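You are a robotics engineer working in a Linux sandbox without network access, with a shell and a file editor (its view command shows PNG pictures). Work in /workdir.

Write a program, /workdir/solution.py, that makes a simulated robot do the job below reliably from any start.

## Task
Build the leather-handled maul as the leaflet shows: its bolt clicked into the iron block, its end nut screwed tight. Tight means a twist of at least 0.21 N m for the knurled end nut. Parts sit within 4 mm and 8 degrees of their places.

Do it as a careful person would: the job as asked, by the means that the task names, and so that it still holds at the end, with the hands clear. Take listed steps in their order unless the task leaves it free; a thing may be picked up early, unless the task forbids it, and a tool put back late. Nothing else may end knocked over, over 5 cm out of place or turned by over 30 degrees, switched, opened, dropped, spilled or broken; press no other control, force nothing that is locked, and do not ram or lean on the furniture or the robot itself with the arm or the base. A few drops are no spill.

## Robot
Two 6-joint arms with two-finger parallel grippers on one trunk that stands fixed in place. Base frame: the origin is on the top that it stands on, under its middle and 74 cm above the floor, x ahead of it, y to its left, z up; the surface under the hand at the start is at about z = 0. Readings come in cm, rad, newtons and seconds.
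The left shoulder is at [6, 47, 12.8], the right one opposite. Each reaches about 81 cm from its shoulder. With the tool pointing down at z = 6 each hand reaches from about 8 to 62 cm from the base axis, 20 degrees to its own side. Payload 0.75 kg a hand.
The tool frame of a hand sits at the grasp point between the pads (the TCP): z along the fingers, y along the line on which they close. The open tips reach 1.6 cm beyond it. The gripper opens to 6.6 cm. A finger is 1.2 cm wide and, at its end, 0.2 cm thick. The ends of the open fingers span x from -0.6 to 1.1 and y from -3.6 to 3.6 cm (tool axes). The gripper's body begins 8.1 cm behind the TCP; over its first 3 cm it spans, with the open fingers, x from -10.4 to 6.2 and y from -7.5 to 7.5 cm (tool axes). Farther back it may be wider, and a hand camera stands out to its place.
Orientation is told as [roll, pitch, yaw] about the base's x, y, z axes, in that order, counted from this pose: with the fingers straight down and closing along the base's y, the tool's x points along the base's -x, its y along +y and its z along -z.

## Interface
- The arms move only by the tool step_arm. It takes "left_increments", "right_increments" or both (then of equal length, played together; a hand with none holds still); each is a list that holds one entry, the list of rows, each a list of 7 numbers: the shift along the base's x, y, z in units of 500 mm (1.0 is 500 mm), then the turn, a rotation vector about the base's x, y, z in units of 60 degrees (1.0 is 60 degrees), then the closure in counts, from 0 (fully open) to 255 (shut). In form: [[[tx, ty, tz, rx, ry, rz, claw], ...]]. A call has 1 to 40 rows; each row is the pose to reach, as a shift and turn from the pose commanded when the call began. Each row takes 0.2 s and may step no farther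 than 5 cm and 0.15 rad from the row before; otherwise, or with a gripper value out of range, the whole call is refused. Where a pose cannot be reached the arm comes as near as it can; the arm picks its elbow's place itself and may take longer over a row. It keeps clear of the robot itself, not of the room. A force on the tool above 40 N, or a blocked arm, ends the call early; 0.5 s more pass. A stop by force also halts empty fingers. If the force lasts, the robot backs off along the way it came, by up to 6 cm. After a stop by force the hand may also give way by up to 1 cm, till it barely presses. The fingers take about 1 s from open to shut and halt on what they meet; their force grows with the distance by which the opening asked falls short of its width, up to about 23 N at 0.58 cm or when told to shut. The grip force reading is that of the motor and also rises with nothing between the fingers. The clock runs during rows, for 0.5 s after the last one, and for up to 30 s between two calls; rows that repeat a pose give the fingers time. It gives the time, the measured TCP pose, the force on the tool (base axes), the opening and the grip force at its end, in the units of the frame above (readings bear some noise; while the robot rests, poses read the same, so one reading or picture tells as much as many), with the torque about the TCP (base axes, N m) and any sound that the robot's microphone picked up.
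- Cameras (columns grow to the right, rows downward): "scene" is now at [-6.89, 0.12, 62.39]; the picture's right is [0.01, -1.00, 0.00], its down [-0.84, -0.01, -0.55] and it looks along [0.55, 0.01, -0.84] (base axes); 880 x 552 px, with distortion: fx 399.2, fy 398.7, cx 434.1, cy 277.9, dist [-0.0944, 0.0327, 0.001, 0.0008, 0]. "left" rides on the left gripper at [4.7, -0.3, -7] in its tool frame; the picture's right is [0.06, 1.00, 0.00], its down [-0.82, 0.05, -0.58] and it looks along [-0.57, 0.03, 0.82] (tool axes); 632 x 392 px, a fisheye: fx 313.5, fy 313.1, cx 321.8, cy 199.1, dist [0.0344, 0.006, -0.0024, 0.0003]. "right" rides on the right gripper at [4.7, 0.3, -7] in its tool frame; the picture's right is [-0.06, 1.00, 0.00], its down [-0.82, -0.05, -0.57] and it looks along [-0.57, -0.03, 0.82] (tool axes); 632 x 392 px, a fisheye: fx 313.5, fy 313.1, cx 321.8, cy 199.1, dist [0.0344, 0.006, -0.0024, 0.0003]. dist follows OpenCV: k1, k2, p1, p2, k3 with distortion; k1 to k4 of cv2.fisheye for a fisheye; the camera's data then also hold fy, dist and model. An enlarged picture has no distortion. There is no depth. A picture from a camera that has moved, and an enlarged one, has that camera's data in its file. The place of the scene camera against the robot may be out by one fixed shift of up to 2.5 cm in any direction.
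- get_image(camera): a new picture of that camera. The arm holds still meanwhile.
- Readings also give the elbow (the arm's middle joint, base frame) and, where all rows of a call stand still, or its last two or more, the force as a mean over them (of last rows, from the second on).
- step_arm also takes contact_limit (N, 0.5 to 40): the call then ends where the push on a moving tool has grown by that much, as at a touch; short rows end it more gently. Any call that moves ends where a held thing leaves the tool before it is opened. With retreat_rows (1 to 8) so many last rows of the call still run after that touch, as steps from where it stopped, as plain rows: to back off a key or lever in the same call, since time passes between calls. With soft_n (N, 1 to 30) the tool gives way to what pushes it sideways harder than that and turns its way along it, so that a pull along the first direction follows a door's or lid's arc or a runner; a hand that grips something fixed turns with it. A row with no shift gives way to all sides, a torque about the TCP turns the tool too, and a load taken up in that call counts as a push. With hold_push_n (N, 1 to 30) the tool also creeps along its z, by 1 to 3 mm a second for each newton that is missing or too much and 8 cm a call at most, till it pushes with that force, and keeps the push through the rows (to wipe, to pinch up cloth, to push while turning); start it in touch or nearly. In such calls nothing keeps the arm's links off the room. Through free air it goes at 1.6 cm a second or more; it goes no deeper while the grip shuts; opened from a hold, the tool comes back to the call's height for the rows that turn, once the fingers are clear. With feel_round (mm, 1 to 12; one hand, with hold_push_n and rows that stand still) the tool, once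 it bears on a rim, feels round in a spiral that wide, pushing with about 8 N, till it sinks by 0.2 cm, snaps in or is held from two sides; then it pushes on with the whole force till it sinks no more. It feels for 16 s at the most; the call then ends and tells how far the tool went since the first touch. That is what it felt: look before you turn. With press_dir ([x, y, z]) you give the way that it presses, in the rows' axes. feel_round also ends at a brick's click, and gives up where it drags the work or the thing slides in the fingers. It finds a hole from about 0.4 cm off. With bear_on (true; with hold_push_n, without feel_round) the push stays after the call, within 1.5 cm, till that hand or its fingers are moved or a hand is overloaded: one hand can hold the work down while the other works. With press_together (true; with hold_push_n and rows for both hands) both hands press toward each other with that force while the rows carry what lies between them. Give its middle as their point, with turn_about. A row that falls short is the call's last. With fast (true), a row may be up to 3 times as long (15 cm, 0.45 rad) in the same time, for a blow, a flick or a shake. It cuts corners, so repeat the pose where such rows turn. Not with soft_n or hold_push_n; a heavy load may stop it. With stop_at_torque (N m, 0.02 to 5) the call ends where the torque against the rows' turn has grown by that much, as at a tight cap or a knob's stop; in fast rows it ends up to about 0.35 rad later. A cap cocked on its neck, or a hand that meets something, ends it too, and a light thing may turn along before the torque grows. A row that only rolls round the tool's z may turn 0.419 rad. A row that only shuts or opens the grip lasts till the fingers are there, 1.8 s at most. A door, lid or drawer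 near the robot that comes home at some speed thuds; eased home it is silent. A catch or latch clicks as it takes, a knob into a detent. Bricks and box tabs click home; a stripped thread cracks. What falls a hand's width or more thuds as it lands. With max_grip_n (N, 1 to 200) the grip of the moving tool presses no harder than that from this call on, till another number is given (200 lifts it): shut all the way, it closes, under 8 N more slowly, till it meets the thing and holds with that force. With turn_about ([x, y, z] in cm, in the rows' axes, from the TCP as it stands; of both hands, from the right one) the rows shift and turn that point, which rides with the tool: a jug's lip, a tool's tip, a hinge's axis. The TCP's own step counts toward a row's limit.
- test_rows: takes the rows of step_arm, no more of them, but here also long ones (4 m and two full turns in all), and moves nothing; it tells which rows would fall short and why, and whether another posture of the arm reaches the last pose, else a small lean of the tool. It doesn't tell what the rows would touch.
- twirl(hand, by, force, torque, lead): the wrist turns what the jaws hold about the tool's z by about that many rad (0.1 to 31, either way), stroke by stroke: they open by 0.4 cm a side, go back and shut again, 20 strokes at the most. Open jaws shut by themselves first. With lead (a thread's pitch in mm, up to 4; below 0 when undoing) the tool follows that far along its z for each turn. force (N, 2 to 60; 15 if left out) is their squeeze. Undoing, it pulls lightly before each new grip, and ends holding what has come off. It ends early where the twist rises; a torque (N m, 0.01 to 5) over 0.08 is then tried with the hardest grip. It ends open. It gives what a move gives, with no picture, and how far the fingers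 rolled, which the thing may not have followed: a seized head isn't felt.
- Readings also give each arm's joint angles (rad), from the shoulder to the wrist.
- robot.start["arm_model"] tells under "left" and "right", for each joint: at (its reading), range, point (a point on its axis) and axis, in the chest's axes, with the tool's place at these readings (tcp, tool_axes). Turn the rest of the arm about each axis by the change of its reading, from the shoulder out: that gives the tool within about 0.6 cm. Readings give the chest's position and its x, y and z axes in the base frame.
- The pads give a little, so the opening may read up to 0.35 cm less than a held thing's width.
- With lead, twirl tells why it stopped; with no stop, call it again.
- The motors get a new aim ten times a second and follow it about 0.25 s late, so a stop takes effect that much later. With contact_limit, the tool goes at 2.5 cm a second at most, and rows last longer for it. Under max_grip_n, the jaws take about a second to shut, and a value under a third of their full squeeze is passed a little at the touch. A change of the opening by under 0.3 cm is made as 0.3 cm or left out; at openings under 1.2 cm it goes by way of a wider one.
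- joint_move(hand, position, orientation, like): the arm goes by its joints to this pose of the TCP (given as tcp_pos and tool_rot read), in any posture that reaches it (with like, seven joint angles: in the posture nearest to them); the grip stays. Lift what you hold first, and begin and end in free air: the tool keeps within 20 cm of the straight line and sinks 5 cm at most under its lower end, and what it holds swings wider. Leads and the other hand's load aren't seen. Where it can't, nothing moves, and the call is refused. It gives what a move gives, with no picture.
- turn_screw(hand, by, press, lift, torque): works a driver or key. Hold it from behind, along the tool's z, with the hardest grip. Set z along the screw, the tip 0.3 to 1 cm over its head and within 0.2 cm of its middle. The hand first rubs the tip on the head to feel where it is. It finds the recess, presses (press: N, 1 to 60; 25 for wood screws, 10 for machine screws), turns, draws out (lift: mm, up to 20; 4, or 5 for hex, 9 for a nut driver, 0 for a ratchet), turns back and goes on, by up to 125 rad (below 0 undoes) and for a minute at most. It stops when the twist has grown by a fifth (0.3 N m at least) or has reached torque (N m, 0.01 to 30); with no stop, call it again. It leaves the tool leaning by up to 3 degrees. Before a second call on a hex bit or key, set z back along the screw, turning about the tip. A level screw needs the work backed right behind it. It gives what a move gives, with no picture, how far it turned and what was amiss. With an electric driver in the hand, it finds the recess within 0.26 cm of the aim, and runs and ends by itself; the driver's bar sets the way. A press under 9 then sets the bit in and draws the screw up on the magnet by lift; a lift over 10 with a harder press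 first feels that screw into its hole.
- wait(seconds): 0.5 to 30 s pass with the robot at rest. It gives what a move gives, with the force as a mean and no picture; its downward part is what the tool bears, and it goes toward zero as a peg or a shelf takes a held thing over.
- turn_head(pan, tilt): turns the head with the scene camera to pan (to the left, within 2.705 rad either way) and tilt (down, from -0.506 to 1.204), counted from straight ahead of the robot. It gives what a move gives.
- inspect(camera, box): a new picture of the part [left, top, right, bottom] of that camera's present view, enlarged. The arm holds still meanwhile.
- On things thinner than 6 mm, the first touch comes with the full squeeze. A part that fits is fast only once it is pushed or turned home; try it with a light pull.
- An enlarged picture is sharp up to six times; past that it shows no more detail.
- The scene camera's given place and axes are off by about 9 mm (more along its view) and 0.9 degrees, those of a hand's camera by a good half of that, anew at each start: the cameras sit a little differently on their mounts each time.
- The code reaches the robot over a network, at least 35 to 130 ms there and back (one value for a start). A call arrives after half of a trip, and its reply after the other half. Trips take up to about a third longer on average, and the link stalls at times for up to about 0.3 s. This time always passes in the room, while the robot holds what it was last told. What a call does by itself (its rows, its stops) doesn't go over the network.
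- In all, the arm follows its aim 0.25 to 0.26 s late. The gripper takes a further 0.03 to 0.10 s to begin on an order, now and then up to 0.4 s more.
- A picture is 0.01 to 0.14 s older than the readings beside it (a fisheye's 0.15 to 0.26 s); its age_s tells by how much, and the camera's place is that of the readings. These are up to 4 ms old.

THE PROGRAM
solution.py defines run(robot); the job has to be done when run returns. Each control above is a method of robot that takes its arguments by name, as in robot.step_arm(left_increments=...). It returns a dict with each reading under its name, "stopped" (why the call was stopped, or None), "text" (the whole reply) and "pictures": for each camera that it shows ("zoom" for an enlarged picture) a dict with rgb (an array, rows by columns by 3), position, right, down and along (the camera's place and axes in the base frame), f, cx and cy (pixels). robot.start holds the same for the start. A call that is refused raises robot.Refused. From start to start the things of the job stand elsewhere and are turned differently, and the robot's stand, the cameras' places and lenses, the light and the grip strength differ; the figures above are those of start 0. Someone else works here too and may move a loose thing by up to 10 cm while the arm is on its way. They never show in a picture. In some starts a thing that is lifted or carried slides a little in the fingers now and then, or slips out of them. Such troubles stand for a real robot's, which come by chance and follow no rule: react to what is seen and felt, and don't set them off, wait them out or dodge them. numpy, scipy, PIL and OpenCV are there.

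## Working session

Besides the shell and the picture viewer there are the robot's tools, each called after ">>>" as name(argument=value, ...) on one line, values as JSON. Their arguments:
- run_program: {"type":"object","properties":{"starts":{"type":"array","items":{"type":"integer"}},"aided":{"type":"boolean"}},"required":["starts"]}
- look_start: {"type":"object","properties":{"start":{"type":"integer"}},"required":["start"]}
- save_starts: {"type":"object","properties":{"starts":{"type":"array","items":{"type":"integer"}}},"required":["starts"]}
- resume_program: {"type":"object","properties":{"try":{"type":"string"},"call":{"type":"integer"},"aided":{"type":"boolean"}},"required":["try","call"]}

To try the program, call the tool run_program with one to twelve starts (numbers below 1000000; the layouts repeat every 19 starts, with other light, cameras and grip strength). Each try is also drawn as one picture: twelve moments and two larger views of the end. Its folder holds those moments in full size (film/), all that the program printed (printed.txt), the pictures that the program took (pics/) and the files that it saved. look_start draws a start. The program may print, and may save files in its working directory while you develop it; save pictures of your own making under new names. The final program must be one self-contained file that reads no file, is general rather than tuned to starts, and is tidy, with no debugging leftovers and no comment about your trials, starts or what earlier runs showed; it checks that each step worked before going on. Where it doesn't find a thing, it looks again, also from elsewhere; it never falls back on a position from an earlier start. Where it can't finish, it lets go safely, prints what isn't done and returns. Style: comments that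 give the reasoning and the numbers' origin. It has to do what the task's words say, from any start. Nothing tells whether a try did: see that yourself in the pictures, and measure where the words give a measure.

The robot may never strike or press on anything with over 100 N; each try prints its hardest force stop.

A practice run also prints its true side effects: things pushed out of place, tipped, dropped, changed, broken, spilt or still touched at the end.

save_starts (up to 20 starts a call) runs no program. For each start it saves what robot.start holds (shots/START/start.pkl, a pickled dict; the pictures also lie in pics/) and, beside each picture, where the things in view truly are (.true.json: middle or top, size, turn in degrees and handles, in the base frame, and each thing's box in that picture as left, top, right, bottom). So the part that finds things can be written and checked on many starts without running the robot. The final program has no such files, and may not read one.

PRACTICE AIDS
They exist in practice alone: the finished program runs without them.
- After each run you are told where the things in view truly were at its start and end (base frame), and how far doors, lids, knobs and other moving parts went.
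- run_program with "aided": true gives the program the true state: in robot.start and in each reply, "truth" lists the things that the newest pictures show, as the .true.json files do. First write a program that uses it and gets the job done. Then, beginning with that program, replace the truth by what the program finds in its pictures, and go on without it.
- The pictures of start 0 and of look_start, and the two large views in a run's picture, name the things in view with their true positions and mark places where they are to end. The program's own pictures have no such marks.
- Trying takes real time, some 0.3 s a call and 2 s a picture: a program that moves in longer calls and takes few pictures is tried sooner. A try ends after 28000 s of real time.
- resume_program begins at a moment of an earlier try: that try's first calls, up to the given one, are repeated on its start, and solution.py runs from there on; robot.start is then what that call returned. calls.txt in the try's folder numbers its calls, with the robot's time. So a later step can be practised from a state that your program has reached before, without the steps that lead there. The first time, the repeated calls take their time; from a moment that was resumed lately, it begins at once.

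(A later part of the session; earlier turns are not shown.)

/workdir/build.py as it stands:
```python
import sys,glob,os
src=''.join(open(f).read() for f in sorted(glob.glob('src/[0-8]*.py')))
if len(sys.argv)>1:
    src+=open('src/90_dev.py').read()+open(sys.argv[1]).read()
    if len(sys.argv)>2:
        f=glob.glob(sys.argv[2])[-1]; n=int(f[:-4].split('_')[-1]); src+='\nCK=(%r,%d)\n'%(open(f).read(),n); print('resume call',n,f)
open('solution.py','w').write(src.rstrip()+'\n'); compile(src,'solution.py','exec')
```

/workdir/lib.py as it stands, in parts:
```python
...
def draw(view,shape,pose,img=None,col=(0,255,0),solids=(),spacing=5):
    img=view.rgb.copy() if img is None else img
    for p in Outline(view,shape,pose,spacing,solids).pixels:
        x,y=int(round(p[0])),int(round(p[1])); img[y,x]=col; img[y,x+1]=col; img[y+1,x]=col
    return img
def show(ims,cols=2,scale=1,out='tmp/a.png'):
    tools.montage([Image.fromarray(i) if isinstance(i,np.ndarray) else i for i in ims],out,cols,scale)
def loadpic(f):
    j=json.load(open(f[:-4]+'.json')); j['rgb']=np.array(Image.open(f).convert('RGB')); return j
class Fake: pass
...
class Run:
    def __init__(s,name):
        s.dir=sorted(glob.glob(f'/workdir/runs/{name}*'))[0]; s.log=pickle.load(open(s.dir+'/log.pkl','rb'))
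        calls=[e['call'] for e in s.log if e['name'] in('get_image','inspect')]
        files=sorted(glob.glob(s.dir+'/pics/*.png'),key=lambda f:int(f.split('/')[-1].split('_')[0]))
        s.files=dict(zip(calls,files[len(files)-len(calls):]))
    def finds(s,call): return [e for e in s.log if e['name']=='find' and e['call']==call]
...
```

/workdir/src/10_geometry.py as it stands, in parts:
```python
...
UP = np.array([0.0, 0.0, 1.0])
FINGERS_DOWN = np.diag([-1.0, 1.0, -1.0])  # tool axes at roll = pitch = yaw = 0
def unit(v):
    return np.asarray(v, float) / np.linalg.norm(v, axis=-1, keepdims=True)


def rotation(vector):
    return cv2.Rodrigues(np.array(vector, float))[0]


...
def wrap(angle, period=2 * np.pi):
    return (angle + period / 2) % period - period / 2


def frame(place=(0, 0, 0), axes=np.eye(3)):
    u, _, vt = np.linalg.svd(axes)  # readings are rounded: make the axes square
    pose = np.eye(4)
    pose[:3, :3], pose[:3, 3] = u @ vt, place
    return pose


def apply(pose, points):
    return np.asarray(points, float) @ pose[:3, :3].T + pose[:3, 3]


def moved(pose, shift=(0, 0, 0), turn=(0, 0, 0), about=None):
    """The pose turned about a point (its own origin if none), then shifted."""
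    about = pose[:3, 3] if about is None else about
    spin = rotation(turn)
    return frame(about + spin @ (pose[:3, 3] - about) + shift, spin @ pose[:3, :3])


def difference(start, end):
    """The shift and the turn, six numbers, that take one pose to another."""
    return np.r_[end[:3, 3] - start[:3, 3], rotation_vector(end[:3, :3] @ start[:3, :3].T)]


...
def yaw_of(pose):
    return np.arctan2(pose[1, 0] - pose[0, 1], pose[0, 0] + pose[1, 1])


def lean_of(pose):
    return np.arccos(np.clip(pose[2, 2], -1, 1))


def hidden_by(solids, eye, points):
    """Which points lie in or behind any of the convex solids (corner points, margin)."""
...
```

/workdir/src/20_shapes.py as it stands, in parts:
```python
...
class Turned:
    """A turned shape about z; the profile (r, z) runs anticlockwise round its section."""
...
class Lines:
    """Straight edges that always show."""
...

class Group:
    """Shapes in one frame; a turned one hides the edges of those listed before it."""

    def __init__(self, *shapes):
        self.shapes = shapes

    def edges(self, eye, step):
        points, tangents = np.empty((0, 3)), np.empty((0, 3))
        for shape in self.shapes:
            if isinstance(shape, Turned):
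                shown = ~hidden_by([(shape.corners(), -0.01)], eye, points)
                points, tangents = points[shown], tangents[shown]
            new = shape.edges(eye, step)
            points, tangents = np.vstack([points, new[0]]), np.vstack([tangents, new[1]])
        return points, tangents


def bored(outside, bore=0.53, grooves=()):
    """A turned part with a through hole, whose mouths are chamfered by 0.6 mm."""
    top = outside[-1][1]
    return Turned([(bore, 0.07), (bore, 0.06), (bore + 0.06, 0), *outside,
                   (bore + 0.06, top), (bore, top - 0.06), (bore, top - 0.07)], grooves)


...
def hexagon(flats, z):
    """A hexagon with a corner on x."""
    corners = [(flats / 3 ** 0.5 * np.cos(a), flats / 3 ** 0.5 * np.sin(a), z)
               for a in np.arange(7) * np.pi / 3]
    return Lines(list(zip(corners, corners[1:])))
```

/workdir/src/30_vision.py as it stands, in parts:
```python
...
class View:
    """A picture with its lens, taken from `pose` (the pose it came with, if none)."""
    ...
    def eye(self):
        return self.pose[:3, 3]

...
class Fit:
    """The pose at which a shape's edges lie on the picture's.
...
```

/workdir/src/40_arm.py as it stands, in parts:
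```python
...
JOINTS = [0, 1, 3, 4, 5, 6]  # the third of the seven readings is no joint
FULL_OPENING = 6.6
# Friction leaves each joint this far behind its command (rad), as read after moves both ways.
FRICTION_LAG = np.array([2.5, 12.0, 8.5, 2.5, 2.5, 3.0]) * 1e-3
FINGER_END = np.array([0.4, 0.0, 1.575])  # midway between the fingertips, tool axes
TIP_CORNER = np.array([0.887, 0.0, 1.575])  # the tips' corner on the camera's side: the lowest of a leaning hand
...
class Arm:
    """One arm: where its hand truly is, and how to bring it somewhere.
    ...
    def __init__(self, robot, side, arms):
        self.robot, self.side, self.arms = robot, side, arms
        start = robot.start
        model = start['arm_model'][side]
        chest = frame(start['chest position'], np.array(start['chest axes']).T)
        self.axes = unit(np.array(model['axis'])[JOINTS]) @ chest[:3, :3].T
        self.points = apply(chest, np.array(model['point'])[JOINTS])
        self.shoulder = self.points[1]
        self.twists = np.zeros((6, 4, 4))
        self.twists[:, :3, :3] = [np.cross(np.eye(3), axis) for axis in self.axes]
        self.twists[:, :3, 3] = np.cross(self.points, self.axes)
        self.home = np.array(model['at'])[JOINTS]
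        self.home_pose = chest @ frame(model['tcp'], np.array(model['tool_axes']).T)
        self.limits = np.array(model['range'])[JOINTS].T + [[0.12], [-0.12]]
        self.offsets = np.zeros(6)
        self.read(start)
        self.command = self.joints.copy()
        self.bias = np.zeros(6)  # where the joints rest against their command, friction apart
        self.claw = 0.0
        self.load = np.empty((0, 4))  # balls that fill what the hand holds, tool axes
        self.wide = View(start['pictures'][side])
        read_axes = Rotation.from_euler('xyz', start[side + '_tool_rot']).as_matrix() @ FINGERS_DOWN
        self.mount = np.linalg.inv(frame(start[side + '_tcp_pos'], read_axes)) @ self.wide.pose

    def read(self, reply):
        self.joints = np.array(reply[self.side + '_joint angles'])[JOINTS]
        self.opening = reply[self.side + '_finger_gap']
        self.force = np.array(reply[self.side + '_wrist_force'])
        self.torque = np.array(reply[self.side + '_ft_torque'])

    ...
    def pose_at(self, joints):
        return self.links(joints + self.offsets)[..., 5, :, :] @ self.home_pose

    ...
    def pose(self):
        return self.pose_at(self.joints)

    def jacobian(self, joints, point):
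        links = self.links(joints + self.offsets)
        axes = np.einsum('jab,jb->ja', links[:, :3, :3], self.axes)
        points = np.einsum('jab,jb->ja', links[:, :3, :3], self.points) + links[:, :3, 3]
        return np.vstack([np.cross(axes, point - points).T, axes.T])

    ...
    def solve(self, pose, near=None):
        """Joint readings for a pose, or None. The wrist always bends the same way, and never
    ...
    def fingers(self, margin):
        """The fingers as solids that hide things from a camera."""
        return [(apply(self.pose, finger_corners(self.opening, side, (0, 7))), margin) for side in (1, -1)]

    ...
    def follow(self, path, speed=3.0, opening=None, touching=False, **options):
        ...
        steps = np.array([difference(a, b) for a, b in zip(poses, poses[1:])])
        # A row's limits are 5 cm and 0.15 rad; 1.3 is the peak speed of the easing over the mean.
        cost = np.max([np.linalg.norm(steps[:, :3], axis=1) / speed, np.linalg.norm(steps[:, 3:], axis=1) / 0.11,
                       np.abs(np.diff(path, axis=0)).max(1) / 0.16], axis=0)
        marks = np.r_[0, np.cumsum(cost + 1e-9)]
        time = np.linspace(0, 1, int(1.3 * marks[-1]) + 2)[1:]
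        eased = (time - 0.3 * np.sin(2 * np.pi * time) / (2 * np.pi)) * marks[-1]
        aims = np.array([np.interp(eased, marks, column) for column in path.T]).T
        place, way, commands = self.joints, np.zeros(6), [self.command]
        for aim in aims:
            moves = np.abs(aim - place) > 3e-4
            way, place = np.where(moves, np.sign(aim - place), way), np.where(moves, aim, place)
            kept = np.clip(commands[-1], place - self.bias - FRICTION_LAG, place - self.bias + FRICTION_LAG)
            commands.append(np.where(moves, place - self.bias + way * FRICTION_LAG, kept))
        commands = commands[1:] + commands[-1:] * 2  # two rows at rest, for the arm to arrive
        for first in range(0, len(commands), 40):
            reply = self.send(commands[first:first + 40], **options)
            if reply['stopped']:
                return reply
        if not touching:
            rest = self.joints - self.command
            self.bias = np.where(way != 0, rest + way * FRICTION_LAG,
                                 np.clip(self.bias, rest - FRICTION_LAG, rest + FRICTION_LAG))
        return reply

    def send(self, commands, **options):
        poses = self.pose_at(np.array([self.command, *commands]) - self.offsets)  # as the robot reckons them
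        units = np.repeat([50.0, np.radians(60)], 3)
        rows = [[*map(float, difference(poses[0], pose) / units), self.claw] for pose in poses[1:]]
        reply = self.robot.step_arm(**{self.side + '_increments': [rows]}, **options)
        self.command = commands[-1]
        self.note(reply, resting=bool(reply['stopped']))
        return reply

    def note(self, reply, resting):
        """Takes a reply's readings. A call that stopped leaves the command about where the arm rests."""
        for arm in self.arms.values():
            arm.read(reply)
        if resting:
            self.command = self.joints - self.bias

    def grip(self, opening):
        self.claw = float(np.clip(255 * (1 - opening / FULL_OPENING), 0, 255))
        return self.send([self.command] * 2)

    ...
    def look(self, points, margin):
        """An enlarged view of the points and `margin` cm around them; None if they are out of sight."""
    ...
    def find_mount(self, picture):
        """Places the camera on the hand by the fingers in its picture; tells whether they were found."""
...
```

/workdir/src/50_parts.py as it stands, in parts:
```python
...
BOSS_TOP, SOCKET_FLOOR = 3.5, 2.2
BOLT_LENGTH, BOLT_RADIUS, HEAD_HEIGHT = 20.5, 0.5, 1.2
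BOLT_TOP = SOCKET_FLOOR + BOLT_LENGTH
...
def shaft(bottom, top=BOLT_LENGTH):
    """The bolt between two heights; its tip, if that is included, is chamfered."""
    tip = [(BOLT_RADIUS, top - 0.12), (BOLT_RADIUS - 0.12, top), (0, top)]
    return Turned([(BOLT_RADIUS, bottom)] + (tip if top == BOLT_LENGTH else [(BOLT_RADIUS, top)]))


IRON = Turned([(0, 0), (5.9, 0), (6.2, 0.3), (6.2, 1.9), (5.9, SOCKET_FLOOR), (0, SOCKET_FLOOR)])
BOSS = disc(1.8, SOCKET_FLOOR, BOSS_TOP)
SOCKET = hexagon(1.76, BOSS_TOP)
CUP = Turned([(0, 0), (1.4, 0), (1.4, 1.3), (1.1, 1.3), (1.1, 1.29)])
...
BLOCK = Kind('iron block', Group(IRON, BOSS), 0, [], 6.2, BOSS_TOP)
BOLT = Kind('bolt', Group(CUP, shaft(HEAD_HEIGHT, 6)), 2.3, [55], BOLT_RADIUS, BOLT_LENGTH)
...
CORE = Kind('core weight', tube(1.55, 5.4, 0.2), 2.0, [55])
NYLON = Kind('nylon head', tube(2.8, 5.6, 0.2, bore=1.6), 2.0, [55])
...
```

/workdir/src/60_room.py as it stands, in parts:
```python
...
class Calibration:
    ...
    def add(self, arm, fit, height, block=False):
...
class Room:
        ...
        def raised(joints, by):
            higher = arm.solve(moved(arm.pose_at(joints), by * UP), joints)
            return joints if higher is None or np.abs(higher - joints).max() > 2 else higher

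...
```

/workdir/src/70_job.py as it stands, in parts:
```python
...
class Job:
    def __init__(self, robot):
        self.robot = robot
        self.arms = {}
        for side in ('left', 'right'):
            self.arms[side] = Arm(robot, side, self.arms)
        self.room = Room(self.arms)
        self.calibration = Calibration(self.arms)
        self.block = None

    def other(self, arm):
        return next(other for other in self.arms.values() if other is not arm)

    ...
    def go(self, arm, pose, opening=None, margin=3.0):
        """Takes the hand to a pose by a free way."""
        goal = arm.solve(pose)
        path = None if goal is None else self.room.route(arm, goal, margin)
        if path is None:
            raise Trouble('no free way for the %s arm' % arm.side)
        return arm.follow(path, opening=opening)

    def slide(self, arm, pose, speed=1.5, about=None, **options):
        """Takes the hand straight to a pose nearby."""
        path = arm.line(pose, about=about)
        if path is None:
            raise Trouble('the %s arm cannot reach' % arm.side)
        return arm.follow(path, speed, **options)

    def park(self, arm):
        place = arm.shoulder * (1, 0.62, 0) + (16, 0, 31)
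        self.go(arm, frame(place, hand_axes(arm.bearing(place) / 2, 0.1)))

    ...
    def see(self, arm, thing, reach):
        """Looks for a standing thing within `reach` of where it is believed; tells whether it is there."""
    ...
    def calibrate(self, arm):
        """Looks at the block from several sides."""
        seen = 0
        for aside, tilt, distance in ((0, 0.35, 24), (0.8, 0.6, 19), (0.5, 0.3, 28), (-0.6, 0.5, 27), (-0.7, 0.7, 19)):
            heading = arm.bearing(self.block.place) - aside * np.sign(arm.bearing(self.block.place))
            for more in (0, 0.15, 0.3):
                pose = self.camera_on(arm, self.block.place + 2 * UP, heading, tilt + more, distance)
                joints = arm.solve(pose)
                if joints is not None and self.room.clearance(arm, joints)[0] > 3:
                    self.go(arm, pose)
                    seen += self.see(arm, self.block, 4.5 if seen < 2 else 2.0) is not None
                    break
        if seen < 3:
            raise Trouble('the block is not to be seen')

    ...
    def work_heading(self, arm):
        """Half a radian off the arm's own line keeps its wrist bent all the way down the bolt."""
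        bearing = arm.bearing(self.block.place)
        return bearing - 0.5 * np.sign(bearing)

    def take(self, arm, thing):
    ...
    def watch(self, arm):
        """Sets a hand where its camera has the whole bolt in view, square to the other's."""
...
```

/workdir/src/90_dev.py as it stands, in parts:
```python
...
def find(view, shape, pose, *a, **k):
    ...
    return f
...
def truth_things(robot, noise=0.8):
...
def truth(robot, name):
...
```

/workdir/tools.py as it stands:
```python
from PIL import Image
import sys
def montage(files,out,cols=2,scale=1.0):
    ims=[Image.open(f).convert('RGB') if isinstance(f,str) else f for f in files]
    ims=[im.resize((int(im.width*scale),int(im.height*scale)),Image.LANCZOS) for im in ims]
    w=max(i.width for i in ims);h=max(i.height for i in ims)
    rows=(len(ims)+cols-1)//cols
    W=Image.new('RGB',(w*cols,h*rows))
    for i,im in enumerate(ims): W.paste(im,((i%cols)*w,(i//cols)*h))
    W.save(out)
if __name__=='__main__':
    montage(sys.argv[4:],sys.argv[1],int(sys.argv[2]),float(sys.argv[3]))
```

View /workdir/tmp/a.png

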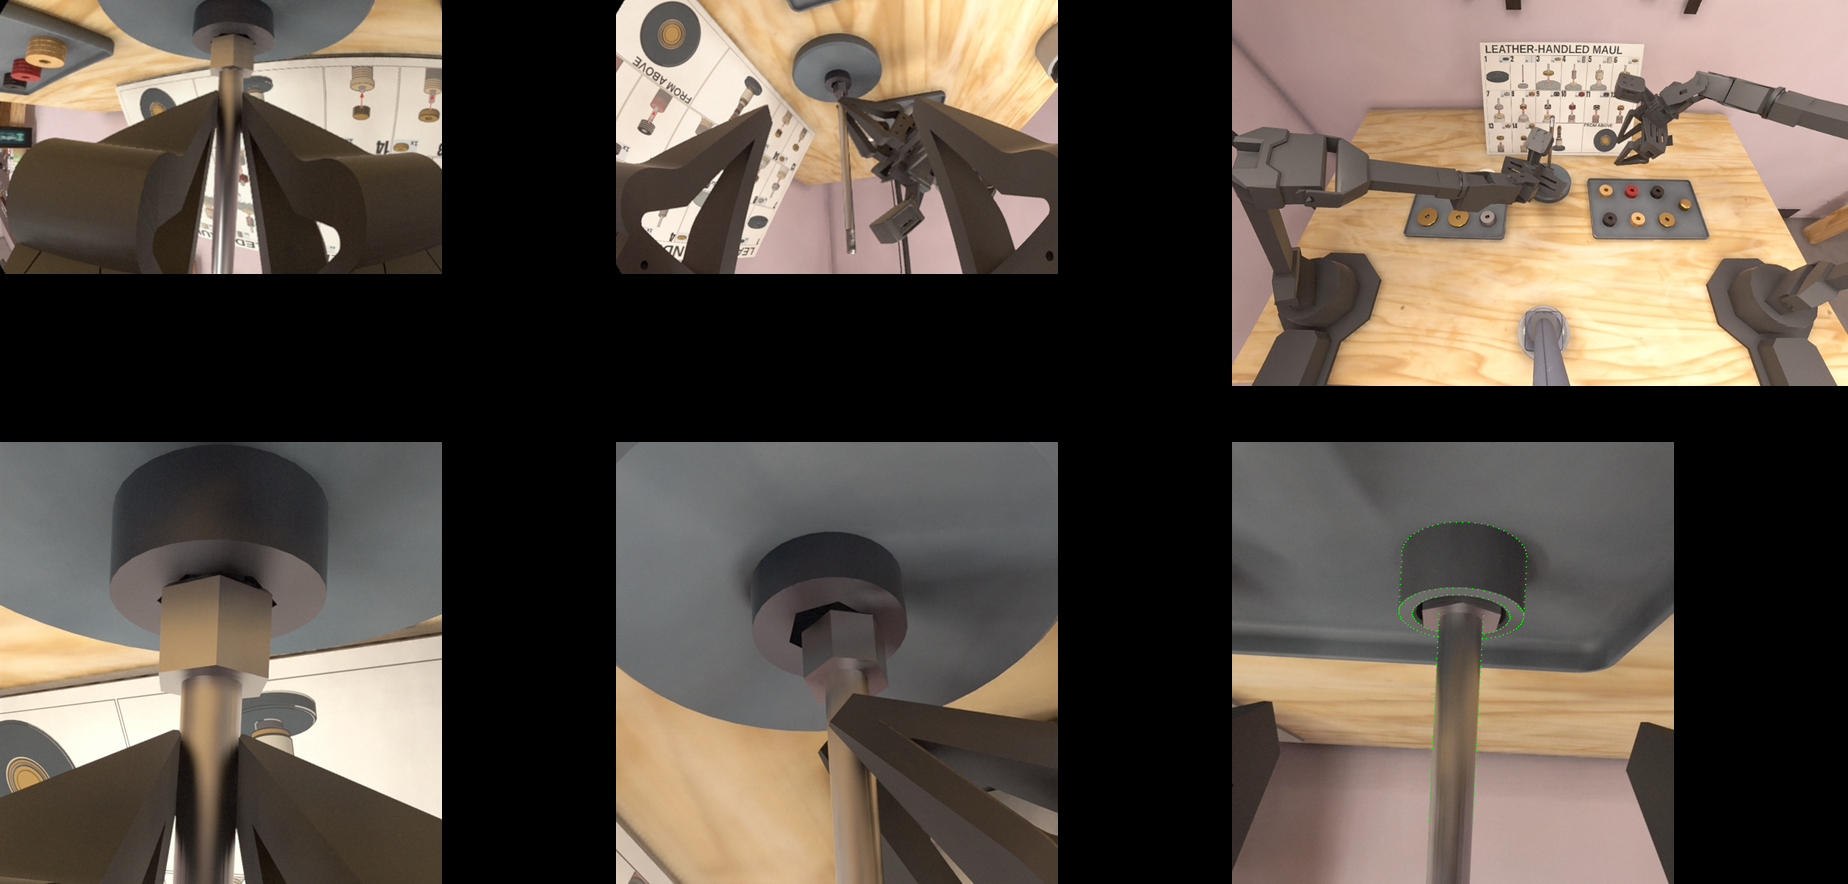

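```bash
cd /workdir && cat > an8.py <<'E'
from lib import *
r=Run(sys.argv[1]); st=pickle.load(open('shots/%s/start.pkl'%sys.argv[2],'rb')); f=Fake(); f.start=st
for h in('left','right'):
    a=Arm(f,h,{}); C=a.pose; qc=a.joints; pos=qc.copy(); way=np.zeros(6); D=[]
    for e in r.log:
        if e['name']=='step_arm' and h+'_increments' in e['kw']:
            rows=np.array(e['kw'][h+'_increments'][0]); C0=C
            for row in rows:
                C=moved(C0,row[:3]*50,row[3:6]*np.radians(60)); q2=a.solve(C,qc)
                if q2 is None: continue
                qc=q2; new=np.clip(pos,qc-FRICTION_LAG*1.001,qc+FRICTION_LAG*1.001); pos=new
            q=np.array(e['r'][h+'_joint angles'])[JOINTS]; Ji=np.linalg.inv(a.jacobian(q,C[:3,3])); M=np.eye(6); M[3:,3:]=C[:3,:3]
            if e['r'][h+'_finger_gap']>6 or e['r'][h+'_finger_force']<3: D.append((e['call'],q-qc,Ji@M,(qc-pos)/FRICTION_LAG))
    A=np.vstack([np.c_[M,-np.diag(w),np.eye(6)[:,[1,2]]] for c,d,M,w in D]); b=np.concatenate([d for c,d,M,w in D])
    x=np.linalg.lstsq(A,b,rcond=None)[0]; print(h,'dp',x[:3],'dr',x[3:6]*1e3,'band',x[6:12]*1e3,'centre',x[12:]*1e3,'start rot',st[h+'_tool_rot'])
    res=(b-A@x).reshape(-1,6)*1e3
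    for (c,d,M,w),rr in zip(D,res): print('  ',c,rr.round(0),w.round(1))
E
python3 an8.py 008 0
```

```text
left dp [-0.03  0.2   0.85] dr [ 15.99 -13.07  -3.44] band [ 2.82 10.01  9.6   5.07  0.88  4.44] centre [18.19  2.68] start rot [0.012, 0.009, -0.005]
   1 [ 2.  6. -9.  2.  5. -1.] [ 0.  1. -1. -0.  1. -0.]
   3 [ 1. -9.  1. -1.  1. -3.] [-1. -1.  1. -1. -1. -1.]
   16 [ 5. -4.  9.  0. -1.  0.] [ 1.  1. -1.  1. -1. -1.]
   18 [ 3. -0.  0.  0. -0. -4.] [ 1.  1. -1. -1. -1.  1.]
   20 [ 5.  5.  4.  2. -7.  3.] [-1. -1. -1.  1.  1. -1.]
   22 [ 3.  4.  3. -4.  2.  0.] [-1. -1.  1.  1. -1. -1.]
   26 [ 2.  2. -4.  9.  5. -3.] [-1.  1.  1. -1. -1.  1.]
   28 [-2. -3. -2. -5. -5.  1.] [-1.  1. -1. -1. -1.  1.]
   30 [ 0. -1. -2. -6. -4.  6.] [-1.  1. -1. -1. -1.  1.]
right dp [ 0.02 -0.09  0.75] dr [-14.62 -12.93   0.5 ] band [2.55 7.07 6.23 2.99 3.29 2.44] centre [12.07  7.83] start rot [-0.012, 0.01, 0.003]
   2 [ 1.  3. -3.  2.  2. -0.] [-0.  1. -1. -0.  1.  1.]
   4 [ 0. -6. -2. -2.  2.  4.] [-1. -1.  1. -1. -1. -1.]
   5 [ 1.  3. -4.  2. -1.  2.] [ 1.  1. -1.  1. -1. -1.]
   7 [ 1. -0.  1.  3. -0.  3.] [ 1.  1. -1. -1.  1.  1.]
   9 [ 0.  6.  6.  2. -0. -1.] [-1. -1. -1.  1.  1. -1.]
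   11 [-1.  6. -1.  0.  1.  0.] [-1. -1.  1.  1. -1. -1.]
   13 [ 1. -1.  2. -1. -3. -5.] [ 1.  1.  1.  1. -1. -1.]
   15 [-3. -7.  1.  3.  0. -3.] [ 1. -1. -1. -1.  1.  1.]
   24 [ 1. -5.  2.  1.  3. -0.] [-1.  1.  1.  1. -1. -1.]
```

```bash
cd /workdir && python3 - <<'E'
s=open('src/20_shapes.py').read()
a=s.index('class Group:'); b=s.index('def bored(')
s=s[:a]+'''class Prism:
    """A hexagonal prism that stands on z = 0, with a corner on x."""

    def __init__(self, flats, height):
        self.foot, self.height = hexagon(flats, 0).segments, height

    def corners(self):
        return np.vstack([self.foot[:, 0], self.foot[:, 0] + self.height * UP])

    def edges(self, eye, step):
        middles, rise = self.foot.mean(1), self.height * UP
        facing = ((eye - middles) * middles).sum(1) > 0
        upright = [(a, a + rise) for a in self.foot[facing | np.roll(facing, 1), 0]]
        rims = [*self.foot[facing | (eye[2] < 0)], *self.foot[facing | (eye[2] > self.height)] + rise]
        return Lines(upright + rims).edges(eye, step)


class Group:
    """Shapes in one frame; a solid one hides the edges of those listed before it."""

    def __init__(self, *shapes):
        self.shapes = shapes

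    def corners(self):
        return np.vstack([shape.corners() for shape in self.shapes if not isinstance(shape, Lines)])

    def edges(self, eye, step):
        points, tangents = np.empty((0, 3)), np.empty((0, 3))
        for shape in self.shapes:
            if not isinstance(shape, Lines):
                shown = ~hidden_by([(shape.corners(), -0.01)], eye, points)
                points, tangents = points[shown], tangents[shown]
            new = shape.edges(eye, step)
            points, tangents = np.vstack([points, new[0]]), np.vstack([tangents, new[1]])
        return points, tangents


'''+s[b:]
open('src/20_shapes.py','w').write(s)
E
cat > t1.py <<'E'
from lib import *
import io,base64,zlib
def load_job(f):
    class U(pickle.Unpickler):
        def persistent_load(s, i):
            if i == 'robot': return None
            if i[:4] == 'cls:': return globals()[i[4:]]
            return next(v for v in globals().values() if isinstance(v, Kind) and v.name == i[5:])
    return U(io.BytesIO(zlib.decompress(base64.b64decode(open(f).read())))).load()
job=load_job('runs/008_start0/ck_bolt_34.txt'); r=Run('008'); L,R=job.arms.values(); ims=[]
for a,c in((L,38),(R,39)):
    v=View(loadpic(r.files[c]),a.pose@a.mount); g=L.pose@job.in_hand; sol=L.fingers(.1)
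    res=[]
    for h in(1.1,1.2,1.3,1.4):
      for af in (1.65,1.7,1.75):
        sh=Group(Prism(af,h),shaft(h,5))
        f=max((find(v,sh,g@frame(axes=rotation([0,0,y])),[.5,.5,.5,.03,.03,.2],.3 if a is L else 1.2,.3,sol,(12,6,3,2.5)) for y in(0,.35,.7)),key=lambda f:f.support); res.append((f.support.round(2),h,af,f,sh))
    res.sort(key=lambda x:-x[0]); print([(float(x[0]),*x[1:3]) for x in res[:4]]); f,sh=res[0][3:]; print(f.pose[:3,3],f.pose[:3,2],np.degrees(yaw_of(f.pose)),g[:3,3],np.sqrt(np.diag(f.covariance)))
    im=draw(v,sh,f.pose,solids=sol); sol2=sol+[(apply(f.pose,s.corners()),.03) for s in sh.shapes]
    b=find(v,Group(IRON,BOSS),job.block.pose,[.5,.5,.5,.01,.01,1e-3],1,.5,sol2,(12,6,3,2.5)); print('  block',b.support,b.pose[:3,3],b.pose[:3,2],'rel',f.pose[:3,3]-b.pose[:3,3]); ims.append(draw(v,Group(IRON,BOSS),b.pose,im,(0,255,255),sol2))
show(ims,2,.8)
E
python3 t1.py; sed -n '/^import io/,/load()$/p' t1.py >> lib.py
```

```text
[(0.84, 1.3, 1.7), (0.77, 1.4, 1.75), (0.73, 1.4, 1.7), (0.71, 1.1, 1.7)]
[37.17 -0.59  3.6 ] [ 0.01 -0.01  1.  ] 32.00840036410981 [37.15 -0.59  3.53] [0.02 0.01 0.01 0.   0.   0.01]
  block 0.7997942500305504 [37.49 -0.72 -0.12] [ 0. -0.  1.] rel [-0.33  0.12  3.72]
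[(0.74, 1.3, 1.7), (0.71, 1.4, 1.75), (0.7, 1.4, 1.7), (0.69, 1.3, 1.75)]
[37.29 -0.68  3.76] [ 0.01 -0.02  1.  ] -27.6314568568611 [37.15 -0.59  3.53] [0.02 0.07 0.06 0.01 0.   0.01]
  block 0.7927392712460871 [37.59 -0.68  0.  ] [ 0. -0.  1.] rel [-0.3  -0.    3.76]
```

View /workdir/tmp/a.png

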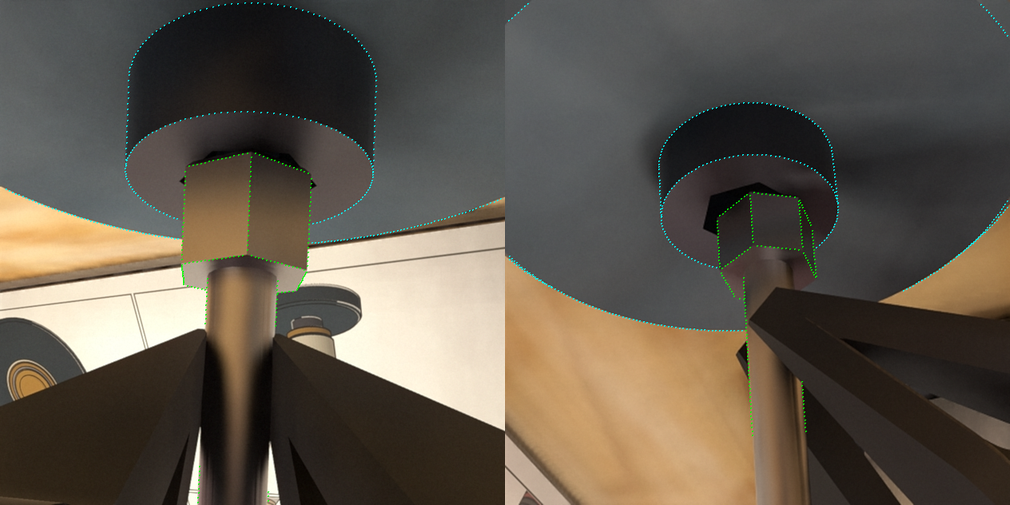

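```bash
cd /workdir && python3 - <<'E'
s=open('src/40_arm.py').read()
s=s.replace("FRICTION_LAG = np.array([2.5, 12.0, 8.5, 2.5, 2.5, 3.0]) * 1e-3\n","FRICTION_LAG = np.array([2.5, 10.0, 8.0, 3.0, 2.5, 3.0]) * 1e-3\nSAG = 0.3e-3  # rad by which a joint sinks for each cm that the hand's weight stands out from it\n")
s=s.replace("self.bias = np.zeros(6)  # where the joints rest against their command, friction apart","self.bias = np.zeros(6)  # where the joints rest against their command, friction and sag apart")
a=s.index("        place, way, commands = self.joints"); b=s.index("    def send(")
s=s[:a]+'''        sags = [self.sag(path[0]), self.sag(path[-1])]
        place, way, commands = self.joints, np.zeros(6), [self.command]
        for aim, share in zip(aims, eased / marks[-1]):
            moves = np.abs(aim - place) > 3e-4
            way, place = np.where(moves, np.sign(aim - place), way), np.where(moves, aim, place)
            middle = place - self.bias - (1 - share) * sags[0] - share * sags[1]
            kept = np.clip(commands[-1], middle - FRICTION_LAG, middle + FRICTION_LAG)
            commands.append(np.where(moves, middle + way * FRICTION_LAG, kept))
        commands = commands[1:] + commands[-1:] * 2  # two rows at rest, for the arm to arrive
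        for first in range(0, len(commands), 40):
            reply = self.send(commands[first:first + 40], **options)
            if reply['stopped']:
                return reply
        note('    moved', self.side[0], 'miss', (self.joints - path[-1]) * 1e3, 'way', way, difference(poses[-1], self.pose)[:3], 'F', self.force)
        if not touching:
            rest = self.joints - self.command - sags[1]
            self.bias = np.where(way != 0, rest + way * FRICTION_LAG,
                                 np.clip(self.bias, rest - FRICTION_LAG, rest + FRICTION_LAG))
        return reply

    def sag(self, joints):
        return -SAG * self.jacobian(joints, apply(self.pose_at(joints), (-1.5, 0, -11.5)))[2]

    def anchor(self):
        """Makes the command known. Rows count from it, and at the start or after a stop it can only
        be guessed; joint_move sets it outright. Needs free air."""
        command = self.joints - self.sag(self.joints)
        pose = self.pose_at(command - self.offsets)
        angles = Rotation.from_matrix(pose[:3, :3] @ FINGERS_DOWN).as_euler('xyz')
        try:
            reply = self.robot.joint_move(hand=self.side, position=pose[:3, 3].tolist(), orientation=angles.tolist(),
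                                          like=np.insert(command, 2, 0).tolist())
        except self.robot.Refused:
            return
        self.command, self.bias, self.anchored = command, np.zeros(6), True
        self.note(reply)

'''+s[b:]
s=s.replace("self.note(reply, resting=bool(reply['stopped']))","self.note(reply)").replace("def note(self, reply, resting):","def note(self, reply):").replace("""        if resting:
            self.command = self.joints - self.bias
""","""        if reply['stopped']:
            self.command, self.anchored = self.joints - self.bias - self.sag(self.joints), False
""").replace("        self.claw = 0.0\n","        self.anchored = False\n        self.claw = 0.0\n")
open('src/40_arm.py','w').write(s)
s=open('src/20_shapes.py').read()
s=s.replace('''    def corners(self):
        around''','''    def raised(self, by):
        return Turned(self.profile + (0, by), np.add(self.grooves, by))

    def corners(self):
        around''')
s=s.replace('''    def corners(self):
        return np.vstack([shape.corners() for shape in self.shapes if not isinstance(shape, Lines)])

''','')
open('src/20_shapes.py','w').write(s)
s=open('src/50_parts.py').read()
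s=s.replace("20.5, 0.5, 1.2","20.5, 0.5, 1.3").replace("SOCKET = hexagon(1.76, BOSS_TOP)","SOCKET_FLATS = 1.76\nHEAD = Prism(1.7, HEAD_HEIGHT)")
open('src/50_parts.py','w').write(s)
s=open('src/70_job.py').read()
s=s.replace("        self.block = None\n","        self.block = None\n        self.stack = []  # (kind, height of its underside) of what is on the bolt\n        self.axis = {}  # for each arm, the foot of the bolt's axis where that arm finds it\n")
s+='''    # -- putting on

    def sight(self, arm, held, fixed, level, reach):
        """Measures the held thing against the fixed one, whose frame is on the axis at `level`.

        A camera is sharp across its sight and dull along it, so both hands'
        are used. The watching hand's own place is uncertain, but it is out by
        the same for both things.
        """
        guesses = [arm.pose @ self.in_hand, self.axis[arm.side] @ frame(level * UP)]
        # Unknown: a shift and turn each for the held thing, the fixed one and the watching camera.
        spread = np.r_[[1.0] * 3, [0.1] * 3, [1.0] * 3, 0.01, 0.01, 0.1, [0.3] * 3, [0.006] * 3]
        information, pull, found = np.diag(spread ** -2.0), np.zeros(18), []
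        for camera in (arm, self.other(arm)):
            apart = self.axis[camera.side][:3, 3] - self.axis[arm.side][:3, 3]
            poses = [moved(guess, apart) for guess in guesses]
            view = camera.look([poses[0][:3, 3] + 1.5 * UP, poses[1][:3, 3] - 1.5 * UP], 1.8 + reach)
            solids = [(corners + apart, margin) for corners, margin in arm.fingers(0.08 if camera is arm else 0.2)]
            for k, shapes in enumerate((held, fixed)):
                slack = [reach, reach, reach, 0.05, 0.05, 0.1] if k == 0 else [reach, reach, reach, 0.01, 0.01, 0.03]
                fit = find(view, Group(*shapes), poses[k], slack, reach, reach, solids, (10, 5, 3, 2.5))
                solids = solids + [(apply(fit.pose, shape.corners()), 0.05) for shape in shapes if k == 0]
                found.append(fit.support > 0.35)
                if not found[-1]:
                    continue
                # Blur widens or narrows an outline, which reads as 1 % of the distance.
                along = np.r_[0.01 * (poses[k][:3, 3] - view.eye), 0, 0, 0]
                weight = np.linalg.inv(fit.covariance + np.outer(along, along) + np.diag([1e-4] * 3 + [2e-5] * 3))
                rows = np.zeros((6, 18))
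                rows[:, 6 * k:6 * k + 6], rows[:, 12:] = np.eye(6), np.eye(6) * (camera is not arm)
                information += rows.T @ weight @ rows
                pull += rows.T @ weight @ difference(poses[k], fit.pose)
        change = np.linalg.solve(information, pull).reshape(3, 6)
        part, post = (moved(guess, step[:3], step[3:]) for guess, step in zip(guesses, change))
        self.in_hand = np.linalg.inv(arm.pose) @ part
        self.axis[arm.side] = post @ frame(-level * UP)
        self.axis[self.other(arm).side] = moved(self.axis[arm.side], apart + change[2, :3])
        relative = np.linalg.inv(post) @ part
        note('sight', found, 'rel', relative[:3, 3], 'lean', np.degrees(relative[:2, 2]), 'yaw', np.degrees(wrap(yaw_of(relative), np.pi / 3)),
             'hand', self.in_hand[:3, 3], 'post', post[:3, 3], np.degrees(post[:2, 2]))
        return relative if all(found) else None

    def on_axis(self, arm, height, keyed=False):
        """The tool's pose that has the held thing on the axis, its underside at `height`."""
        axis = self.axis[arm.side]
        yaw = yaw_of(np.linalg.inv(axis) @ arm.pose @ self.in_hand)
        if keyed:
            yaw -= wrap(yaw, np.pi / 3)
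        return axis @ frame(height * UP, rotation(yaw * UP)) @ np.linalg.inv(self.in_hand)

    def over_axis(self, arm, height):
        """As on_axis, from afar: with the hand turned to its working heading."""
        pose = self.on_axis(arm, height)
        heading = np.arctan2(pose[1, 2], pose[0, 2])
        return moved(pose, turn=wrap(self.work_heading(arm) - heading) * UP, about=apply(pose, self.in_hand[:3, 3]))

    def height(self, arm):
        return (np.linalg.inv(self.axis[arm.side]) @ arm.pose @ self.in_hand)[2, 3]

    def release(self, arm, kind):
        arm.grip(min(FULL_OPENING, 2 * kind.radius + 2.0))
        arm.load = np.empty((0, 4))
        back = -arm.pose[:3, 2]
        self.slide(arm, moved(arm.pose, (kind.radius + 4) * unit(back * (1, 1, 0.5))), 2.0)

    def post(self, level):
        """The shapes that stand on the axis from 5 cm under `level` up, in a frame at that level."""
        shapes = [kind.shape.raised(foot - level) for kind, foot in self.stack if foot + kind.height > level - 5]
        top = max([level - 6] + [foot + kind.height for kind, foot in self.stack])
        return shapes + [shaft(top - SOCKET_FLOOR).raised(SOCKET_FLOOR - level)]

    def thread(self, arm, kind):
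        foot = max([BOSS_TOP] + [foot + below.height for below, foot in self.stack])
        self.go(arm, self.over_axis(arm, BOLT_TOP + 2.2))
        self.sight(arm, [kind.shape], self.post(BOLT_TOP), BOLT_TOP, 0.8)
        for gap in (0.7, 0.3, 0.2):
            self.slide(arm, self.on_axis(arm, BOLT_TOP + gap), 0.5)
            relative = self.sight(arm, [kind.shape], self.post(BOLT_TOP), BOLT_TOP, 0.25)
            if relative is not None and np.hypot(*relative[:2, 3]) < 0.07:
                break
        self.slide(arm, self.on_axis(arm, BOLT_TOP - 0.8), 0.3, touching=True)
        note('entered', self.height(arm) - BOLT_TOP, arm.opening)
        if kind is NYLON:
            self.slide(arm, self.on_axis(arm, foot + 0.7), 1.5)
            self.sight(arm, [kind.shape], [CORE.shape.raised(-CORE.height)], foot, 0.4)
            self.slide(arm, self.on_axis(arm, foot - 0.8), 0.3, touching=True)
            foot = self.stack[-1][1]
        lowest = foot if lean_of(arm.pose @ frame(axes=FINGERS_DOWN)) > 0.92 else max(foot, BOLT_TOP - 12.5)
        self.slide(arm, self.on_axis(arm, lowest), 1.0, touching=True)
        note('lowered', self.height(arm) - lowest, arm.opening)
        self.release(arm, kind)
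        self.stack.append((kind, foot))

    def find_socket(self, arm, view):
        starts = [self.block.pose @ frame(axes=rotation(yaw * UP)) for yaw in np.arange(6) * np.pi / 18]
        fit = max((Fit(view, hexagon(SOCKET_FLATS, BOSS_TOP), start, [0.04] * 3 + [0.003, 0.003, 0.15], arm.fingers(0.1))
                   for start in starts), key=lambda fit: fit.support)
        note('socket', fit.support, np.degrees(wrap(yaw_of(fit.pose), np.pi / 3)))
        self.block.pose = frame(self.block.place, fit.pose[:3, :3])

    def set_bolt(self, arm):
        held = [HEAD, shaft(HEAD_HEIGHT, 7)]
        fixed = [IRON.raised(-BOSS_TOP), BOSS.raised(-BOSS_TOP), hexagon(SOCKET_FLATS, 0)]
        self.go(arm, self.over_axis(arm, BOSS_TOP + 2.0))
        pose = arm.pose @ self.in_hand
        view = arm.look([pose[:3, 3], pose[:3, 3] + 2 * UP], 1.5)
        fit = max((find(view, Group(*held), pose @ frame(axes=rotation(yaw * UP)), [0.4] * 3 + [0.04, 0.04, 0.2], 0.4, 0.4,
                        arm.fingers(0.08), (12, 6, 3, 2.5)) for yaw in np.arange(4) * np.pi / 12), key=lambda fit: fit.support)
        self.in_hand = np.linalg.inv(arm.pose) @ fit.pose
        self.slide(arm, self.on_axis(arm, BOSS_TOP + 1.0, keyed=True), about=fit.pose[:3, 3])
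        self.sight(arm, held, fixed, BOSS_TOP, 0.6)
        for gap in (0.5, 0.3, 0.2, 0.2, 0.2):
            self.slide(arm, self.on_axis(arm, BOSS_TOP + gap, keyed=True), 0.5)
            relative = self.sight(arm, held, fixed, BOSS_TOP, 0.2)
            if gap < 0.4 and relative is not None and np.hypot(*relative[:2, 3]) < 0.03:
                break
        checkpoint(self, 'aligned')
        self.slide(arm, self.on_axis(arm, BOSS_TOP - 0.6, keyed=True), 0.2, touching=True)
        note('entered', self.height(arm) - BOSS_TOP, arm.opening)


'''
s=s.replace("                    seen += self.see(arm, self.block, 4.5 if seen < 2 else 2.0) is not None\n","                    view = self.see(arm, self.block, 4.5 if seen < 2 else 2.0)\n                    if view is not None:\n                        seen += 1\n                        self.find_socket(arm, view)\n")
s=s.replace("        goal = arm.solve(pose)\n        path = None","        if not arm.anchored:\n            arm.anchor()\n        goal = arm.solve(pose)\n        path = None")
open('src/70_job.py','w').write(s)
E
sed -i "s/s.files=dict/s.files=dict/" lib.py; cat >> lib.py <<'E'
def note(*a): pass
def checkpoint(*a): pass
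E
cat > x1.py <<'E'
def experiment(robot):
    job = Job(robot); L, R = job.arms['left'], job.arms['right']
    for a in (L, R): note('mount', a.find_mount(robot.start['pictures'][a.side]))
    job.room.things = truth_things(robot); job.block = next(t for t in job.room.things if t.kind is BLOCK)
    for a in (L, R): job.rise(a)
    for a in (L, R): job.park(a)
    for a in (R, L):
        job.calibrate(a); note('offsets', np.degrees(a.offsets), job.block.place, 'bias', a.bias * 1e3)
        if a is R: job.park(a)
    job.watch(R)
    job.axis = {s: frame(job.block.place * (1, 1, 0), rotation(yaw_of(job.block.pose) * UP)) for s in job.arms}
    checkpoint(job, 'cal')
    job.take(L, next(t for t in job.room.things if t.kind is BOLT))
    job.set_bolt(L)
    checkpoint(job, 'entered')
    for a in (L, R): a.look(job.block.place + np.array([[0, 0, 2], [0, 0, 6]]), 1.5)
    note(truth(robot, 'bolt'), truth(robot, 'iron'), (L.pose @ job.in_hand)[:3, 3])
E
python3 build.py x1.py
```

```text
(no output)
```

>>> run_program(starts=[0,7], aided=true)

```text
start 0: the program ran to its end; ended at 78 s after 35 calls; force stops 0; side effects: maul bolt is still touched; maul bolt does not stay where it was left; picture: runs/009_start0/film.png
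truly, at the start (base frame, cm): iron block middle [37.7, -1.3, 1.8], turned 153.0 degrees; nylon maul head middle [35.6, 14.7, 3.2], turned -91.0 degrees; brass end plate middle [26.5, 29.3, 0.9], turned -91.0 degrees; brass end plate middle [26.4, 21.3, 0.9], turned -91.0 degrees; silver ferrule middle [26.3, 13.8, 1.2], turned -91.0 degrees; steel core weight middle [35.9, 21.7, 3.1], turned -91.0 degrees; tan leather grip ring middle [34.8, -16.5, 1.2], turned -90.0 degrees; black leather grip ring middle [26.3, -16.5, 1.2], turned -90.0 degrees; black leather grip ring middle [34.8, -30.5, 1.2], turned -90.0 degrees; red leather grip ring middle [34.8, -23.5, 1.2], turned -90.0 degrees; tan leather grip ring middle [26.3, -23.5, 1.2], turned -90.0 degrees; brass pommel middle [26.3, -31.0, 1.1], turned -90.0 degrees; long hex bolt middle [36.0, 29.2, 10.6], turned -91.0 degrees; knurled end nut middle [30.8, -37.0, 1.4], turned -90.0 degrees; head parts tray middle [30.9, 21.8, 0.9], turned -91.0 degrees; grip parts tray middle [30.3, -26.5, 0.7], turned -90.0 degrees
truly, at the end (base frame, cm): iron block middle [37.7, -1.3, 1.8], turned 153.0 degrees; nylon maul head middle [35.6, 14.7, 3.2], turned -91.0 degrees; brass end plate middle [26.5, 29.3, 0.9], turned -91.0 degrees; brass end plate middle [26.4, 21.3, 0.9], turned -91.0 degrees; silver ferrule middle [26.3, 13.8, 1.2], turned -91.0 degrees; steel core weight middle [35.9, 21.7, 3.1], turned -91.0 degrees; tan leather grip ring middle [34.8, -16.5, 1.2], turned -90.0 degrees; black leather grip ring middle [26.3, -16.5, 1.2], turned -90.0 degrees; black leather grip ring middle [34.8, -30.5, 1.2], turned -90.0 degrees; red leather grip ring middle [34.8, -23.5, 1.2], turned -90.0 degrees; tan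 leather grip ring middle [26.3, -23.5, 1.2], turned -90.0 degrees; brass pommel middle [26.3, -31.0, 1.1], turned -90.0 degrees; long hex bolt middle [37.6, -1.2, 15.9], turned -118.0 degrees; knurled end nut middle [30.8, -37.0, 1.4], turned -90.0 degrees; leaflet middle [57.8, -4.4, 13.3], turned -90.0 degrees; grip parts tray middle [30.3, -26.5, 0.7], turned -90.0 degrees
Traceback (most recent call last):
  File "solution.py", line 1196, in run
    try: experiment(robot)
         ~~~~~~~~~~^^^^^^^
  File "solution.py", line 1215, in experiment
    job.set_bolt(L)
    ~~~~~~~~~~~~^^^
  File "solution.py", line 1110, in set_bolt
    self.slide(arm, self.on_axis(arm, BOSS_TOP + 1.0, keyed=True), about=fit.pose[:3, 3])
    ~~~~~~~~~~^^^^^^^^^^^^^^^^^^^^^^^^^^^^^^^^^^^^^^^^^^^^^^^^^^^^^^^^^^^^^^^^^^^^^^^^^^^
  File "solution.py", line 882, in slide
    raise Trouble('the %s arm cannot reach' % arm.side)
<run_path>.Trouble: the left arm cannot reach

start 7: the program ran to its end; ended at 71 s after 33 calls; force stops 0; side effects: maul bolt is still touched; maul bolt does not stay where it was left; picture: runs/009_start7/film.png
truly, at the start (base frame, cm): iron block middle [28.5, -6.5, 1.8], turned 156.0 degrees; nylon maul head middle [30.1, 11.0, 3.2], turned -90.0 degrees; brass end plate middle [20.8, 25.5, 0.9], turned -90.0 degrees; brass end plate middle [20.8, 17.5, 0.9], turned -90.0 degrees; silver ferrule middle [20.8, 10.0, 1.2], turned -90.0 degrees; steel core weight middle [30.3, 18.0, 3.1], turned -90.0 degrees; tan leather grip ring middle [30.0, -21.6, 1.2], turned -91.0 degrees; black leather grip ring middle [21.5, -21.4, 1.2], turned -91.0 degrees; black leather grip ring middle [29.7, -35.6, 1.2], turned -91.0 degrees;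 red leather grip ring middle [29.8, -28.6, 1.2], turned -91.0 degrees; tan leather grip ring middle [21.4, -28.4, 1.2], turned -91.0 degrees; brass pommel middle [21.2, -35.9, 1.1], turned -91.0 degrees; long hex bolt middle [30.3, 25.5, 10.6], turned -90.0 degrees; knurled end nut middle [25.6, -42.0, 1.4], turned -91.0 degrees; head parts tray middle [25.3, 18.0, 0.9], turned -90.0 degrees; leaflet middle [52.2, -6.2, 13.3], turned -88.0 degrees
truly, at the end (base frame, cm): iron block middle [28.5, -6.5, 1.8], turned 156.0 degrees; nylon maul head middle [30.1, 11.0, 3.2], turned -90.0 degrees; brass end plate middle [20.8, 25.5, 0.9], turned -90.0 degrees; brass end plate middle [20.8, 17.5, 0.9], turned -90.0 degrees; silver ferrule middle [20.8, 10.0, 1.2], turned -90.0 degrees; steel core weight middle [30.3, 18.0, 3.1], turned -90.0 degrees; tan leather grip ring middle [30.0, -21.6, 1.2], turned -91.0 degrees; black leather grip ring middle [21.5, -21.4, 1.2], turned -91.0 degrees; black leather grip ring middle [29.7, -35.6, 1.2], turned -91.0 degrees; red leather grip ring middle [29.8, -28.6, 1.2], turned -91.0 degrees; tan leather grip ring middle [21.4, -28.4, 1.2], turned -91.0 degrees; brass pommel middle [21.2, -35.9, 1.1], turned -91.0 degrees; long hex bolt middle [28.7, -6.5, 15.3], turned -115.0 degrees; knurled end nut middle [25.6, -42.0, 1.4], turned -91.0 degrees; grip parts tray middle [25.3, -31.5, 0.7], turned -91.0 degrees; leaflet middle [52.2, -6.2, 13.3], turned -88.0 degrees
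Traceback (most recent call last):
  File "solution.py", line 1196, in run
    try: experiment(robot)
         ~~~~~~~~~~^^^^^^^
  File "solution.py", line 1215, in experiment
    job.set_bolt(L)
    ~~~~~~~~~~~~^^^
  File "solution.py", line 1110, in set_bolt
    self.slide(arm, self.on_axis(arm, BOSS_TOP + 1.0, keyed=True), about=fit.pose[:3, 3])
    ~~~~~~~~~~^^^^^^^^^^^^^^^^^^^^^^^^^^^^^^^^^^^^^^^^^^^^^^^^^^^^^^^^^^^^^^^^^^^^^^^^^^^
  File "solution.py", line 882, in slide
    raise Trouble('the %s arm cannot reach' % arm.side)
<run_path>.Trouble: the left arm cannot reach
```

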